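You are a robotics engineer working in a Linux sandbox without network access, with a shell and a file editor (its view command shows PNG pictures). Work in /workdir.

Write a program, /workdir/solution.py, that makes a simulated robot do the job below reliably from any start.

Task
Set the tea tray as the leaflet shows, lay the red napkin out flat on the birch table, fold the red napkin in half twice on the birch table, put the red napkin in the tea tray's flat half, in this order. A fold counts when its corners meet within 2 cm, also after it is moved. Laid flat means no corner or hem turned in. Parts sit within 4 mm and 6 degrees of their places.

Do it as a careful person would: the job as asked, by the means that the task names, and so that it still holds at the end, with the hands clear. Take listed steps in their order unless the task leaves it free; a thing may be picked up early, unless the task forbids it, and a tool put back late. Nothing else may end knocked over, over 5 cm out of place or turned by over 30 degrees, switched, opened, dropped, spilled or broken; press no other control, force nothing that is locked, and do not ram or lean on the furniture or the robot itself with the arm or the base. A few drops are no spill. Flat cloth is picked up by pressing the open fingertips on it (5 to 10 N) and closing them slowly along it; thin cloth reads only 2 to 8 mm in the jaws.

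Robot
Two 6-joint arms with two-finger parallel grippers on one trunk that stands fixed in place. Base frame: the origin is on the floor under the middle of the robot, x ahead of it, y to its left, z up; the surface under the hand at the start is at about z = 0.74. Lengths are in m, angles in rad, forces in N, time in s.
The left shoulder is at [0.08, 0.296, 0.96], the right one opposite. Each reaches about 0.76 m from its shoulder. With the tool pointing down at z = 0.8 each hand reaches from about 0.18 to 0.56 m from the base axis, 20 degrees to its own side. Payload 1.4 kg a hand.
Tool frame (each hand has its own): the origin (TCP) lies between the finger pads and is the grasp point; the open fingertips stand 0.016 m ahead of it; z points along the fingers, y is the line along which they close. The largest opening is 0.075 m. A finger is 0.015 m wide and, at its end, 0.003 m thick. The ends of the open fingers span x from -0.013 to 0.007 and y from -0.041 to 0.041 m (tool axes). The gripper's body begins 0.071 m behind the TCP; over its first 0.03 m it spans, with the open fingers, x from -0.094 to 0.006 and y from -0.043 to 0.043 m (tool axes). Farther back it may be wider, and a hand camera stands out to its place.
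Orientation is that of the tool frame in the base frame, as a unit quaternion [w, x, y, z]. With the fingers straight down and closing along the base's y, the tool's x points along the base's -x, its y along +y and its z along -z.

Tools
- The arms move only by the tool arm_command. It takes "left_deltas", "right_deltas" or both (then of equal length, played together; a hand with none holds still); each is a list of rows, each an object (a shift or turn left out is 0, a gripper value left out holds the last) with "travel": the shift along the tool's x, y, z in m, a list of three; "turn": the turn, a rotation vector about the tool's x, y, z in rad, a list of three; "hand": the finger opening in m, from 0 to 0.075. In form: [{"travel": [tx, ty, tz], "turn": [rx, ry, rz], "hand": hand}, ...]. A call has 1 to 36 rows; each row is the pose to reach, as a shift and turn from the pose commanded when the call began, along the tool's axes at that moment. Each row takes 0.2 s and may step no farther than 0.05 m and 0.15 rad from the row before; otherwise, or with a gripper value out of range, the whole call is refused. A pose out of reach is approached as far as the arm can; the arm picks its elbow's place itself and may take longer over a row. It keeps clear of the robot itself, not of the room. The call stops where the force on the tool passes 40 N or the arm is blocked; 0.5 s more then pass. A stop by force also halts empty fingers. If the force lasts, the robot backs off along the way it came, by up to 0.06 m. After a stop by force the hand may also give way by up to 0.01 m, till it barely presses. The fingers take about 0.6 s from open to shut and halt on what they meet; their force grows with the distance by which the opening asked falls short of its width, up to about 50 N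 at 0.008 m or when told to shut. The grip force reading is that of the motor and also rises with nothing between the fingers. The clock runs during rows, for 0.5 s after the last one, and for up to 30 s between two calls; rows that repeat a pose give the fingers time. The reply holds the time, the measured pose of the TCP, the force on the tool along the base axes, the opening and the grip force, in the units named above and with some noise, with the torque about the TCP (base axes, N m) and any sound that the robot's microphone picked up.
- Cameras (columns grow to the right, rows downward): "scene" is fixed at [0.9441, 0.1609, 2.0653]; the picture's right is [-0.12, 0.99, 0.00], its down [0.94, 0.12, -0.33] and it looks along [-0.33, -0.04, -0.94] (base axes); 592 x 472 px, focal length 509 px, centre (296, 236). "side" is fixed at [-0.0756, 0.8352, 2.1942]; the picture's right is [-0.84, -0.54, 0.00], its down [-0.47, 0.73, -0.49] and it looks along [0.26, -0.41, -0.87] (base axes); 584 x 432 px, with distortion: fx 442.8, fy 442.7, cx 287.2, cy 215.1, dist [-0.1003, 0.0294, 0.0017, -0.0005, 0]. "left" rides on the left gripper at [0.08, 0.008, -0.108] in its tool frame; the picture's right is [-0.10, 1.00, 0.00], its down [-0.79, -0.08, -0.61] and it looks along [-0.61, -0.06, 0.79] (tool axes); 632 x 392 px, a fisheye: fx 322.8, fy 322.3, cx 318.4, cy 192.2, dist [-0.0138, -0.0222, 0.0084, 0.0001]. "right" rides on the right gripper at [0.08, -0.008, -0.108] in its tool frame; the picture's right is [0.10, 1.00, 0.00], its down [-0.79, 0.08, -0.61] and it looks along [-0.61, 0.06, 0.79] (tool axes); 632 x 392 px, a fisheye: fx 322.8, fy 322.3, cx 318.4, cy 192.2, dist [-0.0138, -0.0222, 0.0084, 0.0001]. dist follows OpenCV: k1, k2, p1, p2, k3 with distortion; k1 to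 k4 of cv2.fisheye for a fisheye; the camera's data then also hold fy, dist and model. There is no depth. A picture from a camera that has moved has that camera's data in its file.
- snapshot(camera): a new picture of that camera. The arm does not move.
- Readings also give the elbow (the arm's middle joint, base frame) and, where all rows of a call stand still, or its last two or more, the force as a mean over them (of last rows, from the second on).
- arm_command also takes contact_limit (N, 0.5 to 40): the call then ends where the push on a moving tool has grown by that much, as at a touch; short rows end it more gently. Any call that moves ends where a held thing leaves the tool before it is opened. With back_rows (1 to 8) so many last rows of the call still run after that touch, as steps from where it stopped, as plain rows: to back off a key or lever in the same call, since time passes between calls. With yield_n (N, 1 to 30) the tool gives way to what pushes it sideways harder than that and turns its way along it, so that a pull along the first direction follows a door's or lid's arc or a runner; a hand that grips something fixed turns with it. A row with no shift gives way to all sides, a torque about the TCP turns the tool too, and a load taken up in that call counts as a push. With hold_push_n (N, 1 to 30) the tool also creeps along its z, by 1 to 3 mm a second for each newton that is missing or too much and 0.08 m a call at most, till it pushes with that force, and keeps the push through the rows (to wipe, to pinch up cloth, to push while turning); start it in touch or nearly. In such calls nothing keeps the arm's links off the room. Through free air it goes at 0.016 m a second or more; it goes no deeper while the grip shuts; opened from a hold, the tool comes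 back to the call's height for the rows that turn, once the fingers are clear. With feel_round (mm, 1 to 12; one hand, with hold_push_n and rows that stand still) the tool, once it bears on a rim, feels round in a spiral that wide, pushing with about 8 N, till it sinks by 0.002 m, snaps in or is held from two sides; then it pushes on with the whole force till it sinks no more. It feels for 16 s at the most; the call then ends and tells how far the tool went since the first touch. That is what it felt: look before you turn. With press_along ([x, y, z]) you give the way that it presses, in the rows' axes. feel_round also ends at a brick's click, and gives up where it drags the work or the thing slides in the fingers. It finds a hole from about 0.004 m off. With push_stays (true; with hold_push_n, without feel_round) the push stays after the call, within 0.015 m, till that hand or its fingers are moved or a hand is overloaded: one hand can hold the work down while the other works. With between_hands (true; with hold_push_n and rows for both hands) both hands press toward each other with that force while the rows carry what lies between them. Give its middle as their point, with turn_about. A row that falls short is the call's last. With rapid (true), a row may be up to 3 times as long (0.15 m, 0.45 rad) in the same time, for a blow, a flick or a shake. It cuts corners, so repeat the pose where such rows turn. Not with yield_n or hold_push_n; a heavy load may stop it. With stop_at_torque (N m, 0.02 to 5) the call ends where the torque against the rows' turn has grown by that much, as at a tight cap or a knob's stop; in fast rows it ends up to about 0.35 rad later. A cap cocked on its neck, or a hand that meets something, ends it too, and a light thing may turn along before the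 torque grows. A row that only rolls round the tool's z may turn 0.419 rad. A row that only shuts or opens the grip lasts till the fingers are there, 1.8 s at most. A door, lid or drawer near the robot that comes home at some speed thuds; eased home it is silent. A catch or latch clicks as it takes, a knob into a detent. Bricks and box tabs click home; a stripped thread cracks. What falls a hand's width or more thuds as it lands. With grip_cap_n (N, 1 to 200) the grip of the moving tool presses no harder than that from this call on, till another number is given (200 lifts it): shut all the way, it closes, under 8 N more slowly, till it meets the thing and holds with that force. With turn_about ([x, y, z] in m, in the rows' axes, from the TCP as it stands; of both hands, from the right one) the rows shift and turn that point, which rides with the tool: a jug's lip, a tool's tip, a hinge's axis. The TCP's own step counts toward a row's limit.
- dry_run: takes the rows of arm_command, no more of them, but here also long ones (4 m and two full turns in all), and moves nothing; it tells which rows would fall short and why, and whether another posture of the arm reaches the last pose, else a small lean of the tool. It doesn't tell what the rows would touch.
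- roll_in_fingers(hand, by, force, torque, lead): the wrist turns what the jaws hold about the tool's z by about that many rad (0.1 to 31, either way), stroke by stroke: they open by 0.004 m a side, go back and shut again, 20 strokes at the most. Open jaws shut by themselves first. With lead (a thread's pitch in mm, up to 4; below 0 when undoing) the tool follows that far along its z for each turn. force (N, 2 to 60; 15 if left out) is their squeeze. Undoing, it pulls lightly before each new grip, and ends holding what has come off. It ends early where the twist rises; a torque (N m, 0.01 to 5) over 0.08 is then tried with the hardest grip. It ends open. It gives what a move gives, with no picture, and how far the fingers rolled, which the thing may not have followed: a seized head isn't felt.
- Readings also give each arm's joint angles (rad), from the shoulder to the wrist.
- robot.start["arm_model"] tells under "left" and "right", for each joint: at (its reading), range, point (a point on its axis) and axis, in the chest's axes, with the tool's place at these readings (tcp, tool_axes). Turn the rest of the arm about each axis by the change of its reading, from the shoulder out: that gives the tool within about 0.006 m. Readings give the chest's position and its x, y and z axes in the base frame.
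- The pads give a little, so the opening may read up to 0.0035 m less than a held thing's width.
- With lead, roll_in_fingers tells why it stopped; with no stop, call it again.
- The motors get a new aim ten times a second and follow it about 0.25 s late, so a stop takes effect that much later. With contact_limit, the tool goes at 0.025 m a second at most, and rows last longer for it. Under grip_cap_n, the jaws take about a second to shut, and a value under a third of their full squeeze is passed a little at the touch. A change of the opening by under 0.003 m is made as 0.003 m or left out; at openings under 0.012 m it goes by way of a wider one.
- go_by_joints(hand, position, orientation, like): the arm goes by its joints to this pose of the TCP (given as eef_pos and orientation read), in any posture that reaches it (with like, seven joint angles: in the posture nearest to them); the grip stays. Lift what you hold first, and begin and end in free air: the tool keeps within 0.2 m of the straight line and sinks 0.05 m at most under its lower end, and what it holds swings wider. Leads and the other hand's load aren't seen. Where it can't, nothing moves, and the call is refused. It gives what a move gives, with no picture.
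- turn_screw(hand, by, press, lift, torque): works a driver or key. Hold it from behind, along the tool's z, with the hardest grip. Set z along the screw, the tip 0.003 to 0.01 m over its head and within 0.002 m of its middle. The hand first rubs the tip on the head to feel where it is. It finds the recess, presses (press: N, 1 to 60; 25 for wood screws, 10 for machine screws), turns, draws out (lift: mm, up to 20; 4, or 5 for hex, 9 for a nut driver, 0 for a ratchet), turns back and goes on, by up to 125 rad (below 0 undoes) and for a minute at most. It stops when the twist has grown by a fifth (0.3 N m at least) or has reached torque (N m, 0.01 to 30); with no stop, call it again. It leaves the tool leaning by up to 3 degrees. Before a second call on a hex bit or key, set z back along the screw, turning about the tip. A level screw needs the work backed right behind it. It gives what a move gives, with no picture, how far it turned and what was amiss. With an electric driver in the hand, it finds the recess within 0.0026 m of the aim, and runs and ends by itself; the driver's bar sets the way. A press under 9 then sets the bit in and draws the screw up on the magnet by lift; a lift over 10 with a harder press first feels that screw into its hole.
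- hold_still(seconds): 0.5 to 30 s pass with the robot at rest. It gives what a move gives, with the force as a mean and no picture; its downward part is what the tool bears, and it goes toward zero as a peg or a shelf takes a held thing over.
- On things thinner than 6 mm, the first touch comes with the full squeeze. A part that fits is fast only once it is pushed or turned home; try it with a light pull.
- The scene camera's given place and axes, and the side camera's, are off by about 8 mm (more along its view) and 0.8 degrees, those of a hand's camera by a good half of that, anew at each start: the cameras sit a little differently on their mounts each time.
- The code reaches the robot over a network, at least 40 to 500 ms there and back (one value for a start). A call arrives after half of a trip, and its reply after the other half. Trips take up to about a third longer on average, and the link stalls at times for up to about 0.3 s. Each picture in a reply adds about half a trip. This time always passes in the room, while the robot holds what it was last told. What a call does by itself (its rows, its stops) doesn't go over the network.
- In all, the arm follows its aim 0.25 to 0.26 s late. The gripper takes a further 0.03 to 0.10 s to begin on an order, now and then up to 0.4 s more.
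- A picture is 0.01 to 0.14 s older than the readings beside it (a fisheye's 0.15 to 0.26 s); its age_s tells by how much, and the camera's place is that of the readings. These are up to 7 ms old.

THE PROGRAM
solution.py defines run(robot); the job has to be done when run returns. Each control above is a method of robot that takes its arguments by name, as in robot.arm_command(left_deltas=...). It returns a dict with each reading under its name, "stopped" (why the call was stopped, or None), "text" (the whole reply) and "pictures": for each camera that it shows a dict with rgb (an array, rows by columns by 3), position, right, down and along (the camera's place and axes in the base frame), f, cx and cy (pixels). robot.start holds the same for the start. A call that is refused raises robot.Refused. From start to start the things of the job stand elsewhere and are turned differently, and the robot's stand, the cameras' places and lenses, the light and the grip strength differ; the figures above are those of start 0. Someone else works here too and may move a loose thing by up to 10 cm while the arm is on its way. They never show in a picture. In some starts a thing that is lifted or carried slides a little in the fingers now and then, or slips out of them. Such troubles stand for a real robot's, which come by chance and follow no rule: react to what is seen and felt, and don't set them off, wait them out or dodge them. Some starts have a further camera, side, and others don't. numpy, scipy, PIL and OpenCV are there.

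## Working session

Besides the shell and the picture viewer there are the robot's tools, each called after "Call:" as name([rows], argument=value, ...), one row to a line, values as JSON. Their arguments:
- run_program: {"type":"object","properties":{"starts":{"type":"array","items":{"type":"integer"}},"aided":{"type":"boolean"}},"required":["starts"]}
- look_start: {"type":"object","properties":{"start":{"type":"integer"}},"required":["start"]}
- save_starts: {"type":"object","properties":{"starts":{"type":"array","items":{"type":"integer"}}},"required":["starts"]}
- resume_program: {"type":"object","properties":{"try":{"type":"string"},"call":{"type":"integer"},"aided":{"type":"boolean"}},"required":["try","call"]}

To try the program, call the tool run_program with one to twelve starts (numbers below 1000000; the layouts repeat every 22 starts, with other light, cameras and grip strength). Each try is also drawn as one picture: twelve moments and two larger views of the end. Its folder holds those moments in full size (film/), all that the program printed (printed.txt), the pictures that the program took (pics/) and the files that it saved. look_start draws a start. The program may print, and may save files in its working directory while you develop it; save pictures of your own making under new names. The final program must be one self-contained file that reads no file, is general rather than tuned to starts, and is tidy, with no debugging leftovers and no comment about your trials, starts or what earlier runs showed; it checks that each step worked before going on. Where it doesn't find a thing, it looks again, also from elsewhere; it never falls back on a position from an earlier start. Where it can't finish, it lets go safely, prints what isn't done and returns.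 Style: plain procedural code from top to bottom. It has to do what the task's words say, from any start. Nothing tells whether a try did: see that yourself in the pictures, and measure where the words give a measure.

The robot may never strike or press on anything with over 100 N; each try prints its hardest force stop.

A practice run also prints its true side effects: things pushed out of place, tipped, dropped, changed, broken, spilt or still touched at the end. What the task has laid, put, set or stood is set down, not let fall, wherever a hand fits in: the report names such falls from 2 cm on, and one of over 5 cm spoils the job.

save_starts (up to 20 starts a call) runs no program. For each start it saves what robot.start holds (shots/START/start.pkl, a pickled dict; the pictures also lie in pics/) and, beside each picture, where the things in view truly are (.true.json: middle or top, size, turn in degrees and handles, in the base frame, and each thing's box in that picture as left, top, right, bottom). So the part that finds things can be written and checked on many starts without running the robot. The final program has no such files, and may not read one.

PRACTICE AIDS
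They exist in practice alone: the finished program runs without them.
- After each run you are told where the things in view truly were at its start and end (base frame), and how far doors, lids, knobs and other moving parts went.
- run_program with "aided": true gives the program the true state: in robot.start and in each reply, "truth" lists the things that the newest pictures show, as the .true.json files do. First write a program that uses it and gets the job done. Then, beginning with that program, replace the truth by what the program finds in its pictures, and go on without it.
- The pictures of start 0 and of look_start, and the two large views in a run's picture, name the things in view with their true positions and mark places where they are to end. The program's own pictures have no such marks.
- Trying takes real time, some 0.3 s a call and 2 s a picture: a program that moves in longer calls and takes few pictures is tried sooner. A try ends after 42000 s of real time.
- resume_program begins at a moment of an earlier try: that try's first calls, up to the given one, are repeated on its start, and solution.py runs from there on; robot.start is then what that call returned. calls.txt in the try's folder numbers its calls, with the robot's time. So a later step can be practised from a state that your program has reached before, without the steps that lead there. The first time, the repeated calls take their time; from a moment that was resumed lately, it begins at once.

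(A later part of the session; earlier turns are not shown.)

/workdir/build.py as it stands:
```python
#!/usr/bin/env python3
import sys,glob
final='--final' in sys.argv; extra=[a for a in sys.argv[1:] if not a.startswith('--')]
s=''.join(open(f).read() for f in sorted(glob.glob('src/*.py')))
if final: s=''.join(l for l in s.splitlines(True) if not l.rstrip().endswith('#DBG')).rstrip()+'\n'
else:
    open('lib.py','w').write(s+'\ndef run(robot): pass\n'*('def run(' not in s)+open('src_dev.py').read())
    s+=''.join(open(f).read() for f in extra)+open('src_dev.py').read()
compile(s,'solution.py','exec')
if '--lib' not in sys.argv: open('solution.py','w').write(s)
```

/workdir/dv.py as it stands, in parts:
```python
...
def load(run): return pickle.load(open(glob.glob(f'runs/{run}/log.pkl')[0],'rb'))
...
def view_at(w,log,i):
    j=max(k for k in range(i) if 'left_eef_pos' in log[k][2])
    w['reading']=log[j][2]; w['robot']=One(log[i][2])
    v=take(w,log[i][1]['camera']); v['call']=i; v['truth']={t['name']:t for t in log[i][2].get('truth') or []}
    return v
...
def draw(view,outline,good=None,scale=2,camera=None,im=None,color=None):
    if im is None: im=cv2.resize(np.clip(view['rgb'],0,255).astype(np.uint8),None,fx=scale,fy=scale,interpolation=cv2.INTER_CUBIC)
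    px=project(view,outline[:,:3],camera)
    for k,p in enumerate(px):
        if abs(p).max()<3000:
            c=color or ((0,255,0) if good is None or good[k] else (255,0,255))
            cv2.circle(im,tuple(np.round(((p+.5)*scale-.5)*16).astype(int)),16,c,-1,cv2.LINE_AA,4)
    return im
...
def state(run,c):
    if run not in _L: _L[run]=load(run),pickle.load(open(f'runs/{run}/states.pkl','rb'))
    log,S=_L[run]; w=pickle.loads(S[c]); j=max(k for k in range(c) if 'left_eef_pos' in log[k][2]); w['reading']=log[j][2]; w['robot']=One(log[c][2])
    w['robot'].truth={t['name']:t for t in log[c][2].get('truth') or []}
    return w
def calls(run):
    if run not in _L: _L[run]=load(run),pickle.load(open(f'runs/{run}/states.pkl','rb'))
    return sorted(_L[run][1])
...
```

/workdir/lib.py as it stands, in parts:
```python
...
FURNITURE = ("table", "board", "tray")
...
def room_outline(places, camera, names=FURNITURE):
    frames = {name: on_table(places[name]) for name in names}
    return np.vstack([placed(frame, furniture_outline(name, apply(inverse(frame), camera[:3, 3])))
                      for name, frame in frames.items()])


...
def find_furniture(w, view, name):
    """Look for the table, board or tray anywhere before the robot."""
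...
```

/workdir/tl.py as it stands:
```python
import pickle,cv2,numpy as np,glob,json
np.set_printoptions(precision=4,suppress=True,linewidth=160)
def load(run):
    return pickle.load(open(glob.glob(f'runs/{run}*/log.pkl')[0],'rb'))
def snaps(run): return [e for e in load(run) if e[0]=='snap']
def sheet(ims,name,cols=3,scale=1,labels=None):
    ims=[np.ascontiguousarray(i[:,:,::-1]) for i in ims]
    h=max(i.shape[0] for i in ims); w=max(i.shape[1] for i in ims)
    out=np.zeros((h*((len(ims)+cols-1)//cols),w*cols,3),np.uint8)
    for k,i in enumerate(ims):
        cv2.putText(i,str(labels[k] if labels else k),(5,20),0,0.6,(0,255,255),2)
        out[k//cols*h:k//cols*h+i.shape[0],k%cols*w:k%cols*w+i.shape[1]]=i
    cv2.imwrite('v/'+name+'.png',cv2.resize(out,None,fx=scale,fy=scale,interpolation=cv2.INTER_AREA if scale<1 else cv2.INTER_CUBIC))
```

```bash
cd /workdir && wc -l src/*.py && cat exp/p2.py
```

```text
   280 src/a_base.py
   272 src/b_vision.py
   246 src/c_room.py
   590 src/d_parts.py
   155 src/e_cloth.py
   386 src/f_hands.py
   236 src/g_lay.py
   242 src/h_fold.py
   130 src/z_run.py
  2537 total
def begin(robot):
    w=make_world(robot); views=calibrate(w)
    for n in PARTS:
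        t=robot.truth.get(n)
        if t: w['parts'][n]=pose(np.array(t['centre'])-UP*height(n)/2+np.r_[w['places']['table'][:2]-robot.truth['birch table']['top'][:2],0])
    return w
def run(robot):
    global RIDGE_SLOPE,CORNER_INSET
    n=start_number(); RIDGE_SLOPE=(13,22)[n%2]*DEG; CORNER_INSET=(.013,.017,.021)[n%3]; print('RESULT variant',n%2,CORNER_INSET)
    w=begin(robot)
    fold_twice(w)
    put_in_tray(w)
```

```bash
cd /workdir && cat src/c_room.py
```

```text
# ---------------------------------------------------------------- table, drying board and tray

TABLE = np.array([0.4, 0.6])             # half sizes
BOARD = np.array([0.039, 0.2495])
TRAY = np.array([0.1094, 0.1854])
BOARD_TOP = 0.008
TRAY_FLOOR, TRAY_INSERT, TRAY_RIM = 0.005, 0.0143, 0.021
TRAY_INSIDE = np.array([0.104, 0.1798])
INSERT_EDGE = 0.0266                       # the flat half lies to the right of this line
RECESSES = {"mint tea tin": (0.0525, 0.1408, 0.0254), "sugar pot": (0.0524, 0.0613, 0.0224),
            "tea cup": (-0.0521, 0.1048, 0.0294)}
FURNITURE = ("table", "board", "tray")


def box_outline(half, height, eye, step, counts, inset):
    """The silhouette of a flat box: its foot on the sides that face the eye, its top on the others."""
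    edges = []
    for axis in (0, 1):
        for side in (-1, 1):
            outward, along = side * np.eye(3)[axis], np.eye(3)[1 - axis] * (half[1 - axis] - inset)
            middle = outward * half[axis] + UP * (0 if side * eye[axis] > half[axis] else height)
            edges.append(edge(middle - along, middle + along, outward, step, counts[axis]))
    return np.vstack(edges)


def furniture_outline(name, eye):
    """The outline of the table, board or tray in its own frame, for an eye given in that frame."""
    if name == "table":
        return box_outline(TABLE, 0, eye, -BRIGHTER, (50, 30), 0.02)
    if name == "board":
        return box_outline(BOARD, BOARD_TOP, eye, (0.3, 0.0, -1.0), (36, 8), 0.008)
    edges = [ring((x, y, TRAY_INSERT), radius, BRIGHTER) for x, y, radius in RECESSES.values()]
    edges.append(edge((-0.09, INSERT_EDGE, TRAY_INSERT), (0.09, INSERT_EDGE, TRAY_INSERT), (0, 1, 0), BRIGHTER))
    for side in (-1, 1):
        x, z = side * TRAY_INSIDE[0], TRAY_RIM if side * eye[0] > TRAY_INSIDE[0] else TRAY_INSERT
        edges.append(edge((x, 0.035, z), (x, 0.165, z), (-side, 0, 0), BRIGHTER, 16))
    y, z = TRAY_INSIDE[1], TRAY_RIM if eye[1] > TRAY_INSIDE[1] else TRAY_INSERT
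    edges.append(edge((-0.09, y, z), (0.09, y, z), (0, -1, 0), BRIGHTER, 16))
    return np.vstack(edges + [box_outline(TRAY, TRAY_RIM, eye, BRIGHTER, (24, 14), 0.015)])


def room_outline(places, camera, names=FURNITURE):
    frames = {name: on_table(places[name]) for name in names}
    return np.vstack([placed(frame, furniture_outline(name, apply(inverse(frame), camera[:3, 3])))
                      for name, frame in frames.items()])


def search_furniture(view, name, around, ranges, blur):
    """The best place (x, y, yaw) of the table, board or tray in a picture, among those round a given one."""
    best = (-np.inf, None)
    shifts = grid(*ranges[:2])
    for (yaw,) in grid(ranges[2]):
        place = np.add(around, (0, 0, yaw))
        outline = room_outline({name: place}, view["pose"], [name])[::2]
        scores = match_scores(view, outline, outline[:, :3] + np.c_[shifts, 0 * shifts[:, 0]][:, None], blur)
        if scores.max() > best[0]:
            best = (scores.max(), place + np.r_[shifts[scores.argmax()], 0])
    return best[1]


def fit_furniture(view, name, place):
    """Refine the place of the table, board or tray in one picture; also tells how well it fits."""
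    def model(x):
        return view["pose"], room_outline({name: x}, view["pose"], [name]), []

    place, _, found = fit(place, np.array([0.02, 0.02, 0.1]), [(view, range(3), model)], (5, 4, 3, 2, 2))
    return place, agreement(found)[0]


def find_furniture(w, view, name):
    """Look for the table, board or tray anywhere before the robot."""
    if name == "table":
        around, ranges = (0.65, 0.0, 0), ((0.3, 0.012), (0.4, 0.012), (9 * DEG, 1.5 * DEG))
    else:
        around = w["places"]["table"] + (-0.15, 0, 0)
        ranges = ((0.24, 0.008), (0.4, 0.008), (36 * DEG if name == "tray" else 12 * DEG, 3 * DEG))
    place = search_furniture(view, name, around, ranges, 2.0)
    place = search_furniture(view, name, place, ((0.012, 0.003), (0.012, 0.003), (3 * DEG, DEG)), 1.0)
    return fit_furniture(view, name, place)


# ---------------------------------------------------------------- calibration

def finger_outline(width):
    """The fingertips as their own camera sees them, in the tool frame."""
    back = np.linspace(0.05, 1, 14)
    z, edges = TIP - 0.036 * back, []
    for side in (-1, 1):
        outer = np.c_[0.007 + 0 * z, side * (width / 2 + 0.0014 + 0.0046 * back + 0.0027 * back ** 2), z]
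        inner = np.c_[-0.0056 - 0.0262 * back, side * width / 2 + 0 * z, z]
        end = np.array([0.0047, side * (width / 2 + 0.001), TIP])
        edges += [outline_of(outer, unit(np.gradient(outer, axis=0)), (0, side, 0), BRIGHTER),
                  outline_of(inner, unit(np.gradient(inner, axis=0)), (0, -side, 0), BRIGHTER),
                  edge(end - (0, 0.0004, 0), end + (0, 0.0004, 0), (0.8, 0, 0.6), BRIGHTER, 4)]
    return np.vstack(edges)


def finger_view(w, hand, views):
    """The mean of a hand's pictures, in which only its fingers stay sharp; sets the camera's seat by them."""
    view = dict(views[0], rgb=np.mean([v["rgb"] for v in views], 0), free=np.ones_like(views[0]["free"]), blurred={})
    outline, mount = finger_outline(view["openings"][hand]), w["mounts"][hand]
    shifts = grid((0.012, 0.001), (0.012, 0.001), (0.018, 0.002))
    scores = match_scores(view, outline, outline[:, :3] - (shifts @ mount[:3, :3].T)[:, None], 1.5, mount)
    w["errors"][hand][15:] = np.r_[shifts[scores.argmax()], 0, 0, 0]
    return view


def rough_turn(w, view):
    """The turn of a hand camera about its own place that best lays the room's outline on the picture."""
    camera = view["pose"]
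    for limit, step, blur in ((9 * DEG, 1.5 * DEG, 5.0), (1.5 * DEG, 0.5 * DEG, 2.0)):
        outline = room_outline(w["places"], camera)[::2]
        turns = Rotation.from_rotvec(grid((limit, step), (limit, step), (limit, step))).as_matrix()
        candidates = (outline[:, :3] - camera[:3, 3]) @ turns + camera[:3, 3]
        best = turns[match_scores(view, outline, candidates, blur, camera).argmax()]
        camera = pose(camera[:3, 3], best @ camera[:3, :3])
    return camera


def adjust(w, views, fingers, reaches):
    """Fit the arms' and cameras' errors and the furniture's places to all pictures at once."""
    blocks = {name: (w["places"][name], w["places"][name], np.array([0.05, 0.05, 0.1])) for name in FURNITURE}
    for name, errors in w["errors"].items():
        sigma = ARM_SIGMA if name in HANDS else np.r_[0.008, 0.008, 0.016, [0.014] * 3]
        blocks[name] = (errors, 0 * errors, sigma)
    ends = np.cumsum([len(block[0]) for block in blocks.values()])
    where = {name: np.arange(end - len(blocks[name][0]), end) for name, end in zip(blocks, ends)}

    def room_model(view):
        def model(x):
            camera = camera_pose(w, view, x[where[view["name"]]])
            return camera, room_outline({name: x[where[name]] for name in FURNITURE}, camera), []
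        return view, np.r_[np.arange(9), where[view["name"]]], model

    def finger_model(view):
        hand = view["name"]
        outline = np.tile(finger_outline(view["openings"][hand]), (3, 1))
        return view, where[hand][15:], lambda x: (w["mounts"][hand] @ small_motion(x[where[hand][15:]]), outline, [])

    x, expected, sigma = (np.concatenate(part) for part in zip(*blocks.values()))
    models = [room_model(view) for view in views] + [finger_model(view) for view in fingers]
    x, _, found = fit(x, sigma, models, reaches, expected)
    w["places"].update({name: x[where[name]] for name in FURNITURE})
    w["errors"].update({name: x[where[name]] for name in w["errors"]})
    for view in views:
        view["pose"] = camera_pose(w, view, w["errors"][view["name"]])
        view["free"] = free_area(w, view)
    return found


def first_errors(w, hand, views):
    """Start an arm's errors from the camera poses that its pictures suggest one by one."""
    seen = []
    for view in views:
        view["free"] = free_area(w, view)
        start = rough_turn(w, view)

        def model(x):
            return start @ small_motion(x), room_outline(w["places"], start), []

        x, covariance, found = fit(np.zeros(6), np.r_[[0.02] * 3, [0.05] * 3], [(view, range(6), model)],
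                                   (12, 9, 7, 5, 4, 3, 2))
        if agreement(found)[0] > 0.45:
            seen.append((view, start @ small_motion(x), np.sqrt(np.diag(covariance)) + np.r_[[0.005] * 3, [0.01] * 3]))
    free = np.arange(15)

    def misfit(x):
        errors = np.r_[x, w["errors"][hand][15:]]
        gaps = [(inverse(camera) @ camera_pose(w, view, errors), sigma) for view, camera, sigma in seen]
        return np.concatenate([x / ARM_SIGMA[free]] + [np.r_[gap[:3, 3], rotvec(gap[:3, :3])] / s for gap, s in gaps])

    w["errors"][hand][free] = least_squares(misfit, np.zeros(15), x_scale=ARM_SIGMA[free], loss="soft_l1").x


def table_tint(w, views):
    """The colour that one camera gives the table top."""
    spots = grid((0.36, 0.02), (0.56, 0.02), (0, 1))
    spots = apply(on_table(w["places"]["table"]), spots[spots[:, 0] < 0])
    seen = [(view, project(view, spots)) for view in views]
    colours = [sample(view["rgb"], pixels)[sample(view["free"], pixels) > 0.99] for view, pixels in seen]
    return np.median(chroma(np.vstack(colours)), 0).astype(np.float32)


def reachable_look(w, hand, position, azimuth, lean):
    """A pose to look from: the one asked for, leaned farther out and drawn in as the arm needs."""
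    position = np.array(position, float)
    for _ in range(12):
        for extra in (0, 5 * DEG, 10 * DEG, 15 * DEG):
            target = pose(position, tool(azimuth, lean + extra))
            if joint_room(w, hand, target) > 0.08:
                return target
        position[:2] -= 0.02 * unit(position[:2] - w["arms"][hand]["base"][:2])
    return target


def park(w, hands=HANDS):
    """Take hands up and out to their own sides."""
    rests = {hand: pose((0.22, side * 0.46, 1.0), tool(side * 45 * DEG, 0)) for hand, side in zip(HANDS, (1, -1))}
    return go_high(w, {hand: rests[hand] for hand in hands}, OPEN, 0.92)


def calibration_poses(w):
    board, tray, table = (w["places"][name] for name in ("board", "tray", "table"))
    near, right = table[0] - TABLE[0], table[1] - TABLE[1]
    looks = {"left": [(board[0] - 0.065, board[1] + 0.17, 0.96, 15, -10), (board[0] - 0.065, board[1], 0.97, 0, -10),
                      (board[0] - 0.065, board[1] - 0.19, 0.96, -15, -10), (near + 0.15, board[1] - 0.25, 0.92, -60, 15),
                      (tray[0] - 0.08, tray[1] - 0.06, 0.9, 30, 10), (tray[0] - 0.02, tray[1] + 0.12, 0.88, 15, 30),
                      (tray[0] - 0.08, tray[1] + 0.22, 0.92, -35, 10)],
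             "right": [(near + 0.1, board[1] - 0.35, 0.95, 60, 0), (near + 0.2, board[1] - 0.36, 0.89, 70, 25),
                       (near + 0.1, board[1] - 0.42, 0.92, 15, -10), (near + 0.04, right + 0.16, 0.95, -40, -15),
                       (near + 0.2, right + 0.25, 0.9, 80, 15), (near + 0.03, right + 0.25, 0.98, 30, -10)]}
    return {hand: [reachable_look(w, hand, look[:3], look[3] * DEG, look[4] * DEG) for look in looks[hand]]
            for hand in HANDS}


def calibrate(w):
    """Find the furniture, and learn from it how the cameras and the arms differ from their readings."""
    park(w)
    for _ in range(3):
        fixed = [take(w, name) for name in w["fixed"]]
        w["places"] = {}
        for name in FURNITURE:
            w["places"][name], share = find_furniture(w, fixed[0], name)
            print(name, w["places"][name], share)  #DBG
        views, fingers = {}, []
        for hand, targets in calibration_poses(w).items():
            views[hand] = []
            for target in targets:
                move(w, hand, target, grip=OPEN, rest=2)
                views[hand].append(take(w, hand))
            park(w, [hand])
            fingers.append(finger_view(w, hand, views[hand]))
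            first_errors(w, hand, views[hand])
        everything = fixed[:1] + views["left"] + views["right"]
        for view in everything:
            view["pose"] = camera_pose(w, view, w["errors"][view["name"]])
        found = adjust(w, everything, fingers, (12, 9, 7, 5, 4, 3, 2, 2))
        shares = [agreement([one])[0] for one in found]
        print("calibration", np.round(shares, 2), w["places"], w["errors"])  #DBG
        if np.mean(shares) > 0.6 and min(shares[-2:]) > 0.5:
            views[fixed[0]["name"]] = fixed[:1]
            w["table tint"] = {name: table_tint(w, views[name]) for name in views}
            return views["left"][:3] + fixed[:1]
    raise RuntimeError("the table, the drying board and the tray could not be made out")
```

View /workdir/runs/114_start286/pics/000_scene.png

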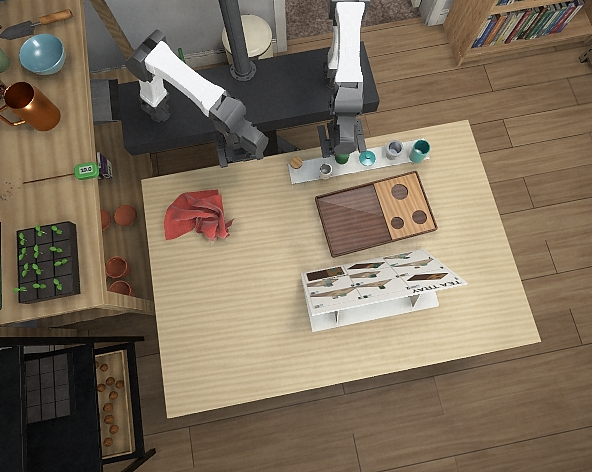

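```bash
cd /workdir && ls runs/114_start286/pics | head -20; cat dv.py | head -60; cat src/b_vision.py
```

```text
000_left.json
000_left.png
000_right.json
000_right.png
000_scene.json
000_scene.png
000_side.json
000_side.png
002_scene.json
002_scene.png
003_side.json
003_side.png
006_left.json
006_left.png
008_left.json
008_left.png
010_left.json
010_left.png
013_left.json
013_left.png
import pickle,cv2,numpy as np,glob,json
from lib import *
from tl import sheet
np.set_printoptions(precision=4,suppress=True,linewidth=170)
def load(run): return pickle.load(open(glob.glob(f'runs/{run}/log.pkl')[0],'rb'))
def world(run,tag):
    return pickle.load(open(f'runs/{run}/w_{tag}.pkl','rb'))
class One:
    def __init__(s,r): s.r=r; s.log=[]
    def snapshot(s,camera): return s.r
def view_at(w,log,i):
    j=max(k for k in range(i) if 'left_eef_pos' in log[k][2])
    w['reading']=log[j][2]; w['robot']=One(log[i][2])
    v=take(w,log[i][1]['camera']); v['call']=i; v['truth']={t['name']:t for t in log[i][2].get('truth') or []}
    return v
def views(w,log,names=None):
    return [view_at(w,log,i) for i,e in enumerate(log) if e[0]=='snapshot' and (names is None or e[1]['camera'] in names)]
def draw(view,outline,good=None,scale=2,camera=None,im=None,color=None):
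    if im is None: im=cv2.resize(np.clip(view['rgb'],0,255).astype(np.uint8),None,fx=scale,fy=scale,interpolation=cv2.INTER_CUBIC)
    px=project(view,outline[:,:3],camera)
    for k,p in enumerate(px):
        if abs(p).max()<3000:
            c=color or ((0,255,0) if good is None or good[k] else (255,0,255))
            cv2.circle(im,tuple(np.round(((p+.5)*scale-.5)*16).astype(int)),16,c,-1,cv2.LINE_AA,4)
    return im
def alltruth(log):
    T={}
    for e in log:
        for t in e[2].get('truth') or []: T.setdefault(t['name'],t)
    return T
import io,contextlib
def quiet(f,*a,**k):
    o=io.StringIO()
    with contextlib.redirect_stdout(o): r=f(*a,**k)
    return r,o.getvalue()
_L={}
def state(run,c):
    if run not in _L: _L[run]=load(run),pickle.load(open(f'runs/{run}/states.pkl','rb'))
    log,S=_L[run]; w=pickle.loads(S[c]); j=max(k for k in range(c) if 'left_eef_pos' in log[k][2]); w['reading']=log[j][2]; w['robot']=One(log[c][2])
    w['robot'].truth={t['name']:t for t in log[c][2].get('truth') or []}
    return w
def calls(run):
    if run not in _L: _L[run]=load(run),pickle.load(open(f'runs/{run}/states.pkl','rb'))
    return sorted(_L[run][1])
def overlay(w,v,name,frame=None,size=200,scale=2):
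    f=w['parts'][name] if frame is None else frame
    o=part_outline(name,f,v['pose'][:3,3]); o=o[~hidden(o[:,:3],v['pose'][:3,3],drums_of({name:f}))]
    vv=dict(v,rgb=255*(v['rgb']/255)**.7); im=draw(vv,o,scale=scale,color=(255,0,255))
    c=project(v,apply(f,UP*height(name)/2))
    return cv2.getRectSubPix(im,(int(size*scale),int(size*scale)),tuple(float(a) for a in c*scale))

# ---------------------------------------------------------------- cameras

def stated_pose(picture):
    axes = np.transpose([picture["right"], picture["down"], picture["along"]])
    return pose(picture["position"], Rotation.from_matrix(axes).as_matrix())


def take(w, name):
    """A new picture, with its lens and what is needed to work out where it was taken from."""
    picture = w["robot"].snapshot(camera=name)["pictures"][name]
    view = {"name": name, "rgb": picture["rgb"].astype(np.float32), "stated": stated_pose(picture),
            "focal": np.array([picture["f"], picture.get("fy", picture["f"])]),
            "centre": np.array([picture["cx"], picture["cy"]]) - 0.5,
            "dist": picture.get("dist"), "fisheye": picture.get("model") == "fisheye", "blurred": {},
            "joints": {hand: joints_now(w, hand) for hand in HANDS},
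            "openings": {hand: opening(w, hand) for hand in HANDS}}
    view["pose"] = camera_pose(w, view, w["errors"][name])
    view["free"] = free_area(w, view)
    return view


def camera_pose(w, view, errors):
    name = view["name"]
    if name in HANDS:
        return correction(w["arms"][name], errors, view["joints"][name]) @ view["stated"] @ small_motion(errors[15:])
    return view["stated"] @ small_motion(errors)


def lens(view, local):
    """Pixels of points that are given in the camera's own axes."""
    x, y, z = local[..., 0], local[..., 1], local[..., 2]
    k = view["dist"]
    if view["fisheye"]:
        radius = np.hypot(x, y) + 1e-12
        angle = np.arctan2(radius, z)
        a2 = np.minimum(angle * angle, 2.2)
        scale = angle * (1 + a2 * (k[0] + a2 * (k[1] + a2 * (k[2] + a2 * k[3])))) / radius
        x, y = x * scale, y * scale
    else:
        x, y = x / np.maximum(z, 0.01), y / np.maximum(z, 0.01)
        if k is not None:
            r2 = np.minimum(x * x + y * y, 1.5)
            scale = 1 + r2 * (k[0] + r2 * (k[1] + r2 * k[4]))
            x, y = (x * scale + 2 * k[2] * x * y + k[3] * (r2 + 2 * x * x),
                    y * scale + 2 * k[3] * x * y + k[2] * (r2 + 2 * y * y))
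    return np.stack([x, y], -1) * view["focal"] + view["centre"]


def project(view, points, camera=None):
    return lens(view, apply(inverse(view["pose"] if camera is None else camera), points))


def sample(image, pixels):
    """Image values at any array of pixels; zero outside the picture."""
    shape = pixels.shape[:-1]
    flat = np.clip(pixels.reshape(-1, 2), -9, 9999).astype(np.float32)
    grid = np.vstack([flat, np.zeros((1000 - len(flat) % 1000, 2), np.float32)]).reshape(-1, 1000, 2)
    values = cv2.remap(image, grid, None, cv2.INTER_LINEAR)
    return values.reshape((-1,) + image.shape[2:])[:len(flat)].reshape(shape + image.shape[2:])


def box_corners(xs, ys, zs):
    return np.array([(x, y, z) for x in xs for y in ys for z in zs], float)


def hand_solids(width):
    """Convex pieces of the gripper in the tool frame: two fingers, the body, the camera on its stalk."""
    fingers = [np.vstack([box_corners((-0.006, 0.007), (inner, inner + side * 0.003), (TIP,)),
                          box_corners((-0.032, 0.007), (inner, inner + side * 0.009), (-0.02,)),
                          box_corners((-0.088, 0.007), (inner, inner + side * 0.027), (-0.062,))])
               for side, inner in ((-1, -width / 2), (1, width / 2))]
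    pieces = [finger[part] for finger in fingers for part in (slice(0, 8), slice(4, 12))]
    return pieces + [box_corners((-0.094, 0.008), (-0.05, 0.05), (-0.062, -0.1))]


def paint_out(mask, view, camera, points):
    """Clear from a mask the picture of a convex solid."""
    shares = np.linspace(0, 1, 6)[:, None, None, None]
    local = apply(inverse(camera), (points[:, None] * shares + points[None] * (1 - shares)).reshape(-1, 3))
    local = local[local[:, 2] > 0.005]
    if len(local):
        cv2.fillConvexPoly(mask, cv2.convexHull(np.clip(lens(view, local), -3000, 3000).astype(np.int32)), 0)


def free_area(w, view, fingers=True):
    """1 where the picture shows the room, 0 where the robot or the lens's rim is in the way."""
    mask = np.ones(view["rgb"].shape[:2], np.uint8)
    if view["fisheye"]:
        rows, columns = np.indices(mask.shape)
        mask[np.hypot(columns - view["centre"][0], rows - view["centre"][1]) > view["focal"][0]] = 0
    for hand in HANDS:
        tip, places = forward(w["arms"][hand], view["joints"][hand] + w["errors"][hand][:6])
        if hand == view["name"]:
            for solid in hand_solids(view["openings"][hand])[0 if fingers else -1:]:
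                paint_out(mask, view, w["mounts"][hand] @ small_motion(w["errors"][hand][15:]), solid)
            continue
        stalk = box_corners((0.0, 0.105), (-0.022, 0.022), (-0.1, -0.135))
        for solid in hand_solids(view["openings"][hand]) + [stalk]:
            paint_out(mask, view, view["pose"], apply(tip, solid))
        ball = 0.05 * unit(box_corners((-1, 0, 1), (-1, 0, 1), (-1, 0, 1)))[::2]
        chain = np.vstack([places[1:], apply(tip, (-0.044, 0, -0.1))])
        for a, b in zip(chain, chain[1:]):
            paint_out(mask, view, view["pose"], np.vstack([a + ball, b + ball]))
    margin = 9 if view["name"] in HANDS else 5
    return cv2.erode(mask, np.ones((margin, margin), np.uint8), borderValue=0).astype(np.float32)


# ---------------------------------------------------------------- fitting outlines to pictures
# An outline is an array with one row per point: place (3), direction of the edge (3), outward
# direction (3), and the colour step that is expected on going outward (3; zeros for any step).

GAMMA = 2.2                                # a lens blurs light, so edges are placed in light, not in pixel values
ANY = (0, 0, 0)
BRIGHTER = np.array([0.5, 0.5, 0.0])


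def outline_of(points, along, outward, step):
    return np.hstack([np.broadcast_to(np.asarray(a, float), np.shape(points)) for a in (points, along, outward, step)])


def edge(a, b, outward, step, count=24):
    return outline_of(np.linspace(a, b, count), unit(np.subtract(b, a)), outward, step)


def spokes(count):
    angles = np.arange(count) * 2 * np.pi / count
    return np.stack([np.cos(angles), np.sin(angles), 0 * angles], 1)


def ring(centre, radius, step, count=40):
    outward = spokes(count)
    return outline_of(centre + radius * outward, outward[:, [1, 0, 2]] * (-1, 1, 0), outward, step)


def placed(matrix, outline):
    turn = matrix[:3, :3].T
    return np.hstack([apply(matrix, outline[:, :3]), outline[:, 3:6] @ turn, outline[:, 6:9] @ turn, outline[:, 9:]])


def in_picture(view, camera, outline):
    """Pixels of an outline, and its outward normals in the picture."""
    points = outline[:, :3]
    pixels, ahead, outside = project(view, [points, points + 1e-4 * outline[:, 3:6], points + 1e-4 * outline[:, 6:9]],
                                     camera)
    normals = unit((ahead - pixels)[:, ::-1] * (1, -1))
    return pixels, normals * np.where(np.sum((outside - pixels) * normals, 1) < 0, -1, 1)[:, None]


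def hidden(points, eye, drums):
    """Which points are hidden from the eye by drums, each given as (pose, radius, foot, top)."""
    covered = np.zeros(len(points), bool)
    for frame, radius, foot, top in drums:
        start = apply(inverse(frame), points)
        ray = apply(inverse(frame), eye) - start + 1e-9
        square, dot = np.sum(ray[:, :2] ** 2, 1), np.sum(start[:, :2] * ray[:, :2], 1)
        root = np.sqrt(np.maximum(dot ** 2 - square * (np.sum(start[:, :2] ** 2, 1) - (radius - 0.0002) ** 2), 0))
        levels = np.sort((np.array([[foot + 0.0002], [top - 0.0002]]) - start[:, 2]) / ray[:, 2], 0)
        covered |= (np.maximum(np.maximum((-dot - root) / square, levels[0]), 0)
                    < np.minimum(np.minimum((-dot + root) / square, levels[1]), 1))
    return covered


def step_strength(steps, expected):
    """How well colour steps (points, ..., 3) agree with the steps expected at those points."""
    expected = expected.reshape((len(expected),) + (1,) * (steps.ndim - 2) + (3,))
    return np.where(expected.any(-1), np.sum(steps * expected, -1), np.linalg.norm(steps, axis=-1) / 1.7)


def find_edges(image, pixels, normals, expected, reach):
    """Offsets along the normals to the best edges within `reach` pixels, and the edges' strengths."""
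    offsets = np.arange(-reach - 1.5, reach + 1.51, 0.5)
    line = pixels[:, None] + offsets[None, :, None] * normals[:, None]
    sideways = (normals[:, ::-1] * (1, -1))[:, None]
    light = (sample(image, np.array([line - sideways, line, line + sideways])) ** GAMMA).mean(0) + 100
    profile = light * light.mean(1, keepdims=True) ** (1 / GAMMA - 1) / GAMMA
    strength, offsets = step_strength(profile[:, 4:] - profile[:, :-4], expected), offsets[3:-3]
    before, here, after = strength[:, :-2], strength[:, 1:-1], strength[:, 2:]
    merit = np.where((here >= before) & (here > after), np.sqrt(np.maximum(here, 0)), 0)
    best = np.arange(len(pixels)), np.argmax(merit * np.exp(-0.5 * (offsets / (0.8 * reach)) ** 2), 1)
    bend = np.minimum(before[best] - 2 * here[best] + after[best], -1e-6)
    fine = np.clip(0.25 * (before[best] - after[best]) / bend, -0.25, 0.25)
    return offsets[best[1]] + fine, merit[best] ** 2


def fit(x, sigma, models, reaches, expected=None):
    """Adjust parameters x until outlines lie on the edges in their pictures.

    Each model is (view, indices of the parameters it uses, function of x that gives the camera's pose, the
    outline and the drums that may hide it). Returns x, its covariance, and for each model which points
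    were looked for and which of them were found.
    """
    expected = x if expected is None else expected
    for reach in reaches:
        systems = []
        for view, used, model in models:
            camera, outline, drums = model(x)
            pixels, normals = in_picture(view, camera, outline)
            seen = ~hidden(outline[:, :3], camera[:3, 3], drums) & (sample(view["free"], pixels) > 0.99)
            offsets, strengths = find_edges(view["rgb"], pixels, normals, outline[:, 9:], reach)
            slopes = np.zeros((len(pixels), len(x)))
            for index in used:
                camera, outline, _ = model(x + 1e-6 * (np.arange(len(x)) == index))
                slopes[:, index] = np.sum((project(view, outline[:, :3], camera) - pixels) * normals, 1) / 1e-6
            systems.append((slopes, offsets, seen * np.clip((strengths - 3) / 12, 0, 1), seen))
        slopes, offsets, weights, _ = (np.concatenate(part) for part in zip(*systems))
        change = np.zeros(len(x))
        for spread in (0.7, 0.45, 0.3, 0.2, 0.2):
            trust = weights / (1 + ((offsets - slopes @ change) / (spread * reach)) ** 2) ** 2
            normal = slopes.T @ (slopes * trust[:, None]) + np.diag(sigma ** -2.0)
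            change = np.linalg.solve(normal, slopes.T @ (offsets * trust) + (expected - x) / sigma ** 2)
        x = x + change
    found = [(seen, (weights > 0.25) & (np.abs(offsets - slopes @ change) < 0.9))
             for slopes, offsets, weights, seen in systems]
    return x, np.linalg.inv(normal), found


def agreement(found):
    """The share of the points looked for that were found, and their number."""
    hits = sum(int(good.sum()) for _, good in found)
    return hits / max(1, sum(int(seen.sum()) for seen, _ in found)), hits


def match_scores(view, outline, candidates, blur, camera=None):
    """How well an outline fits at each set of candidate points (candidates, points, 3)."""
    camera = view["pose"] if camera is None else camera
    if blur not in view["blurred"]:
        view["blurred"][blur] = np.log(cv2.GaussianBlur(view["rgb"], (0, 0), blur) + 20)
    normals = 1.3 * blur * in_picture(view, camera, outline)[1]
    pixels = project(view, candidates, camera)
    steps = sample(view["blurred"][blur], pixels + normals) - sample(view["blurred"][blur], pixels - normals)
    strength = np.clip(step_strength(steps.swapaxes(0, 1), outline[:, 9:]).T, -0.1, 0.25)
    free = cv2.erode(view["free"], np.ones((int(2 * blur) + 1,) * 2, np.uint8), borderValue=0)
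    return np.sum(strength * sample(free, pixels), 1)


def edge_maps(view, reach):
    """For twelve directions: how near each pixel is to an edge that faces that way (1: on it, 0: out of reach)."""
    if "edges" not in view:
        image = cv2.GaussianBlur(16 * np.sqrt(view["rgb"] + 4), (0, 0), 1.3)
        slopes = np.array([cv2.Sobel(image, -1, 1, 0), cv2.Sobel(image, -1, 0, 1)])
        dx, dy = np.take_along_axis(slopes, np.hypot(*slopes).argmax(-1)[None, :, :, None], -1)[..., 0]
        edges, facing = cv2.Canny(np.int16(dx), np.int16(dy), 9, 18, L2gradient=True) > 0, np.arctan2(dy, dx)
        view["edges"] = np.array([cv2.distanceTransform(np.uint8(~edges | (np.abs(np.sin(facing - angle)) > 0.28)), cv2.DIST_L2, 3)
                                  for angle in np.arange(12) * np.pi / 12])
    return np.maximum(1 - view["edges"] / reach, 0) * view["free"]


def grid(*ranges):
    """All combinations of values from -limit to limit, for ranges given as (limit, step)."""
    axes = [np.arange(-round(limit / step), round(limit / step) + 1) * step for limit, step in ranges]
    return np.stack(np.meshgrid(*axes, indexing="ij"), -1).reshape(-1, len(ranges))


def top_view(view, image, xs, ys, height=0.0):
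    """An image of a view redrawn on a level plane; rows run along xs and columns along ys."""
    x, y = np.meshgrid(xs, ys, indexing="ij")
    return sample(image, project(view, np.stack([x, y, np.full_like(x, TABLE_Z + height)], -1)))



def chroma(rgb):
    """Redness and blueness, whatever the brightness."""
    logs = np.log(rgb + 10)
    return logs[..., [0, 2]] - logs[..., 1:2]


def tints(w, view):
    """A picture's colours beside that of the table top."""
    if "tints" not in view:
        view["tints"] = chroma(cv2.GaussianBlur(view["rgb"], (0, 0), 0.8)) - w["table tint"][view["name"]]
    return view["tints"]
```

```bash
cd /workdir && ./build.py --lib >/dev/null; cat > t83.py <<'E'
from dv import *
import sys
run='114_start286'
log=load(run)
cs=calls(run); print(cs[:5])
w=state(run,cs[0]); v=view_at(w,log,cs[0])
w['places']={}
for n in FURNITURE:
    w['places'][n],s=find_furniture(w,v,n); print(n,w['places'][n],s)
im=draw(v,room_outline(w['places'],v['pose']),scale=2)
cv2.imwrite('v/a.png',im[...,::-1])
E
python3 t83.py; ls shots | wc -l; ls runs | wc -l; grep -h "^board\|^table\|^tray" runs/11[1-4]*/dbg.txt | awk '{print $1,$NF}' | sort -k1,1 -k2,2n | awk '{a[$1]=a[$1]" "substr($2,1,4)} END{for(k in a) print k,a[k]}'
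```

```text
[34, 38, 50, 55, 56]
table [ 0.634   0.1701 -0.0053] 1.0
board [ 0.2741 -0.1758 -0.0056] 0.6590909090909091
tray [0.5205 0.3517 0.0635] 1.0
40
251
table  0.36 0.48 0.49 0.49 0.49 0.5 0.51 0.51 0.51 0.53 0.57 0.57 0.58 0.58 0.61 0.62 0.62 0.63 0.63 0.66 0.66 0.66 0.67 0.67 0.70 0.70 0.72 0.74 0.78 0.80 0.82 0.84 0.85 0.85 0.89 0.90 0.94 0.94 0.95 0.96 0.97 0.98 0.98 0.98 0.98 0.99 1.0 1.0
board  0.51 0.54 0.67 0.68 0.69 0.70 0.72 0.73 0.74 0.75 0.75 0.75 0.75 0.76 0.76 0.77 0.77 0.77 0.79 0.79 0.79 0.79 0.79 0.80 0.80 0.80 0.81 0.81 0.82 0.82 0.82 0.82 0.84 0.84 0.84 0.84 0.84 0.85 0.85 0.85 0.85 0.85 0.86 0.86 0.87 0.88 0.88 0.89
tray  0.64 0.83 0.85 0.90 0.91 0.91 0.94 0.94 0.94 0.94 0.94 0.95 0.96 0.96 0.96 0.97 0.98 0.98 0.98 0.98 0.99 0.99 0.99 0.99 0.99 0.99 1.0 1.0 1.0 1.0 1.0 1.0 1.0 1.0 1.0 1.0 1.0 1.0 1.0 1.0 1.0 1.0 1.0 1.0 1.0 1.0 1.0 1.0
```

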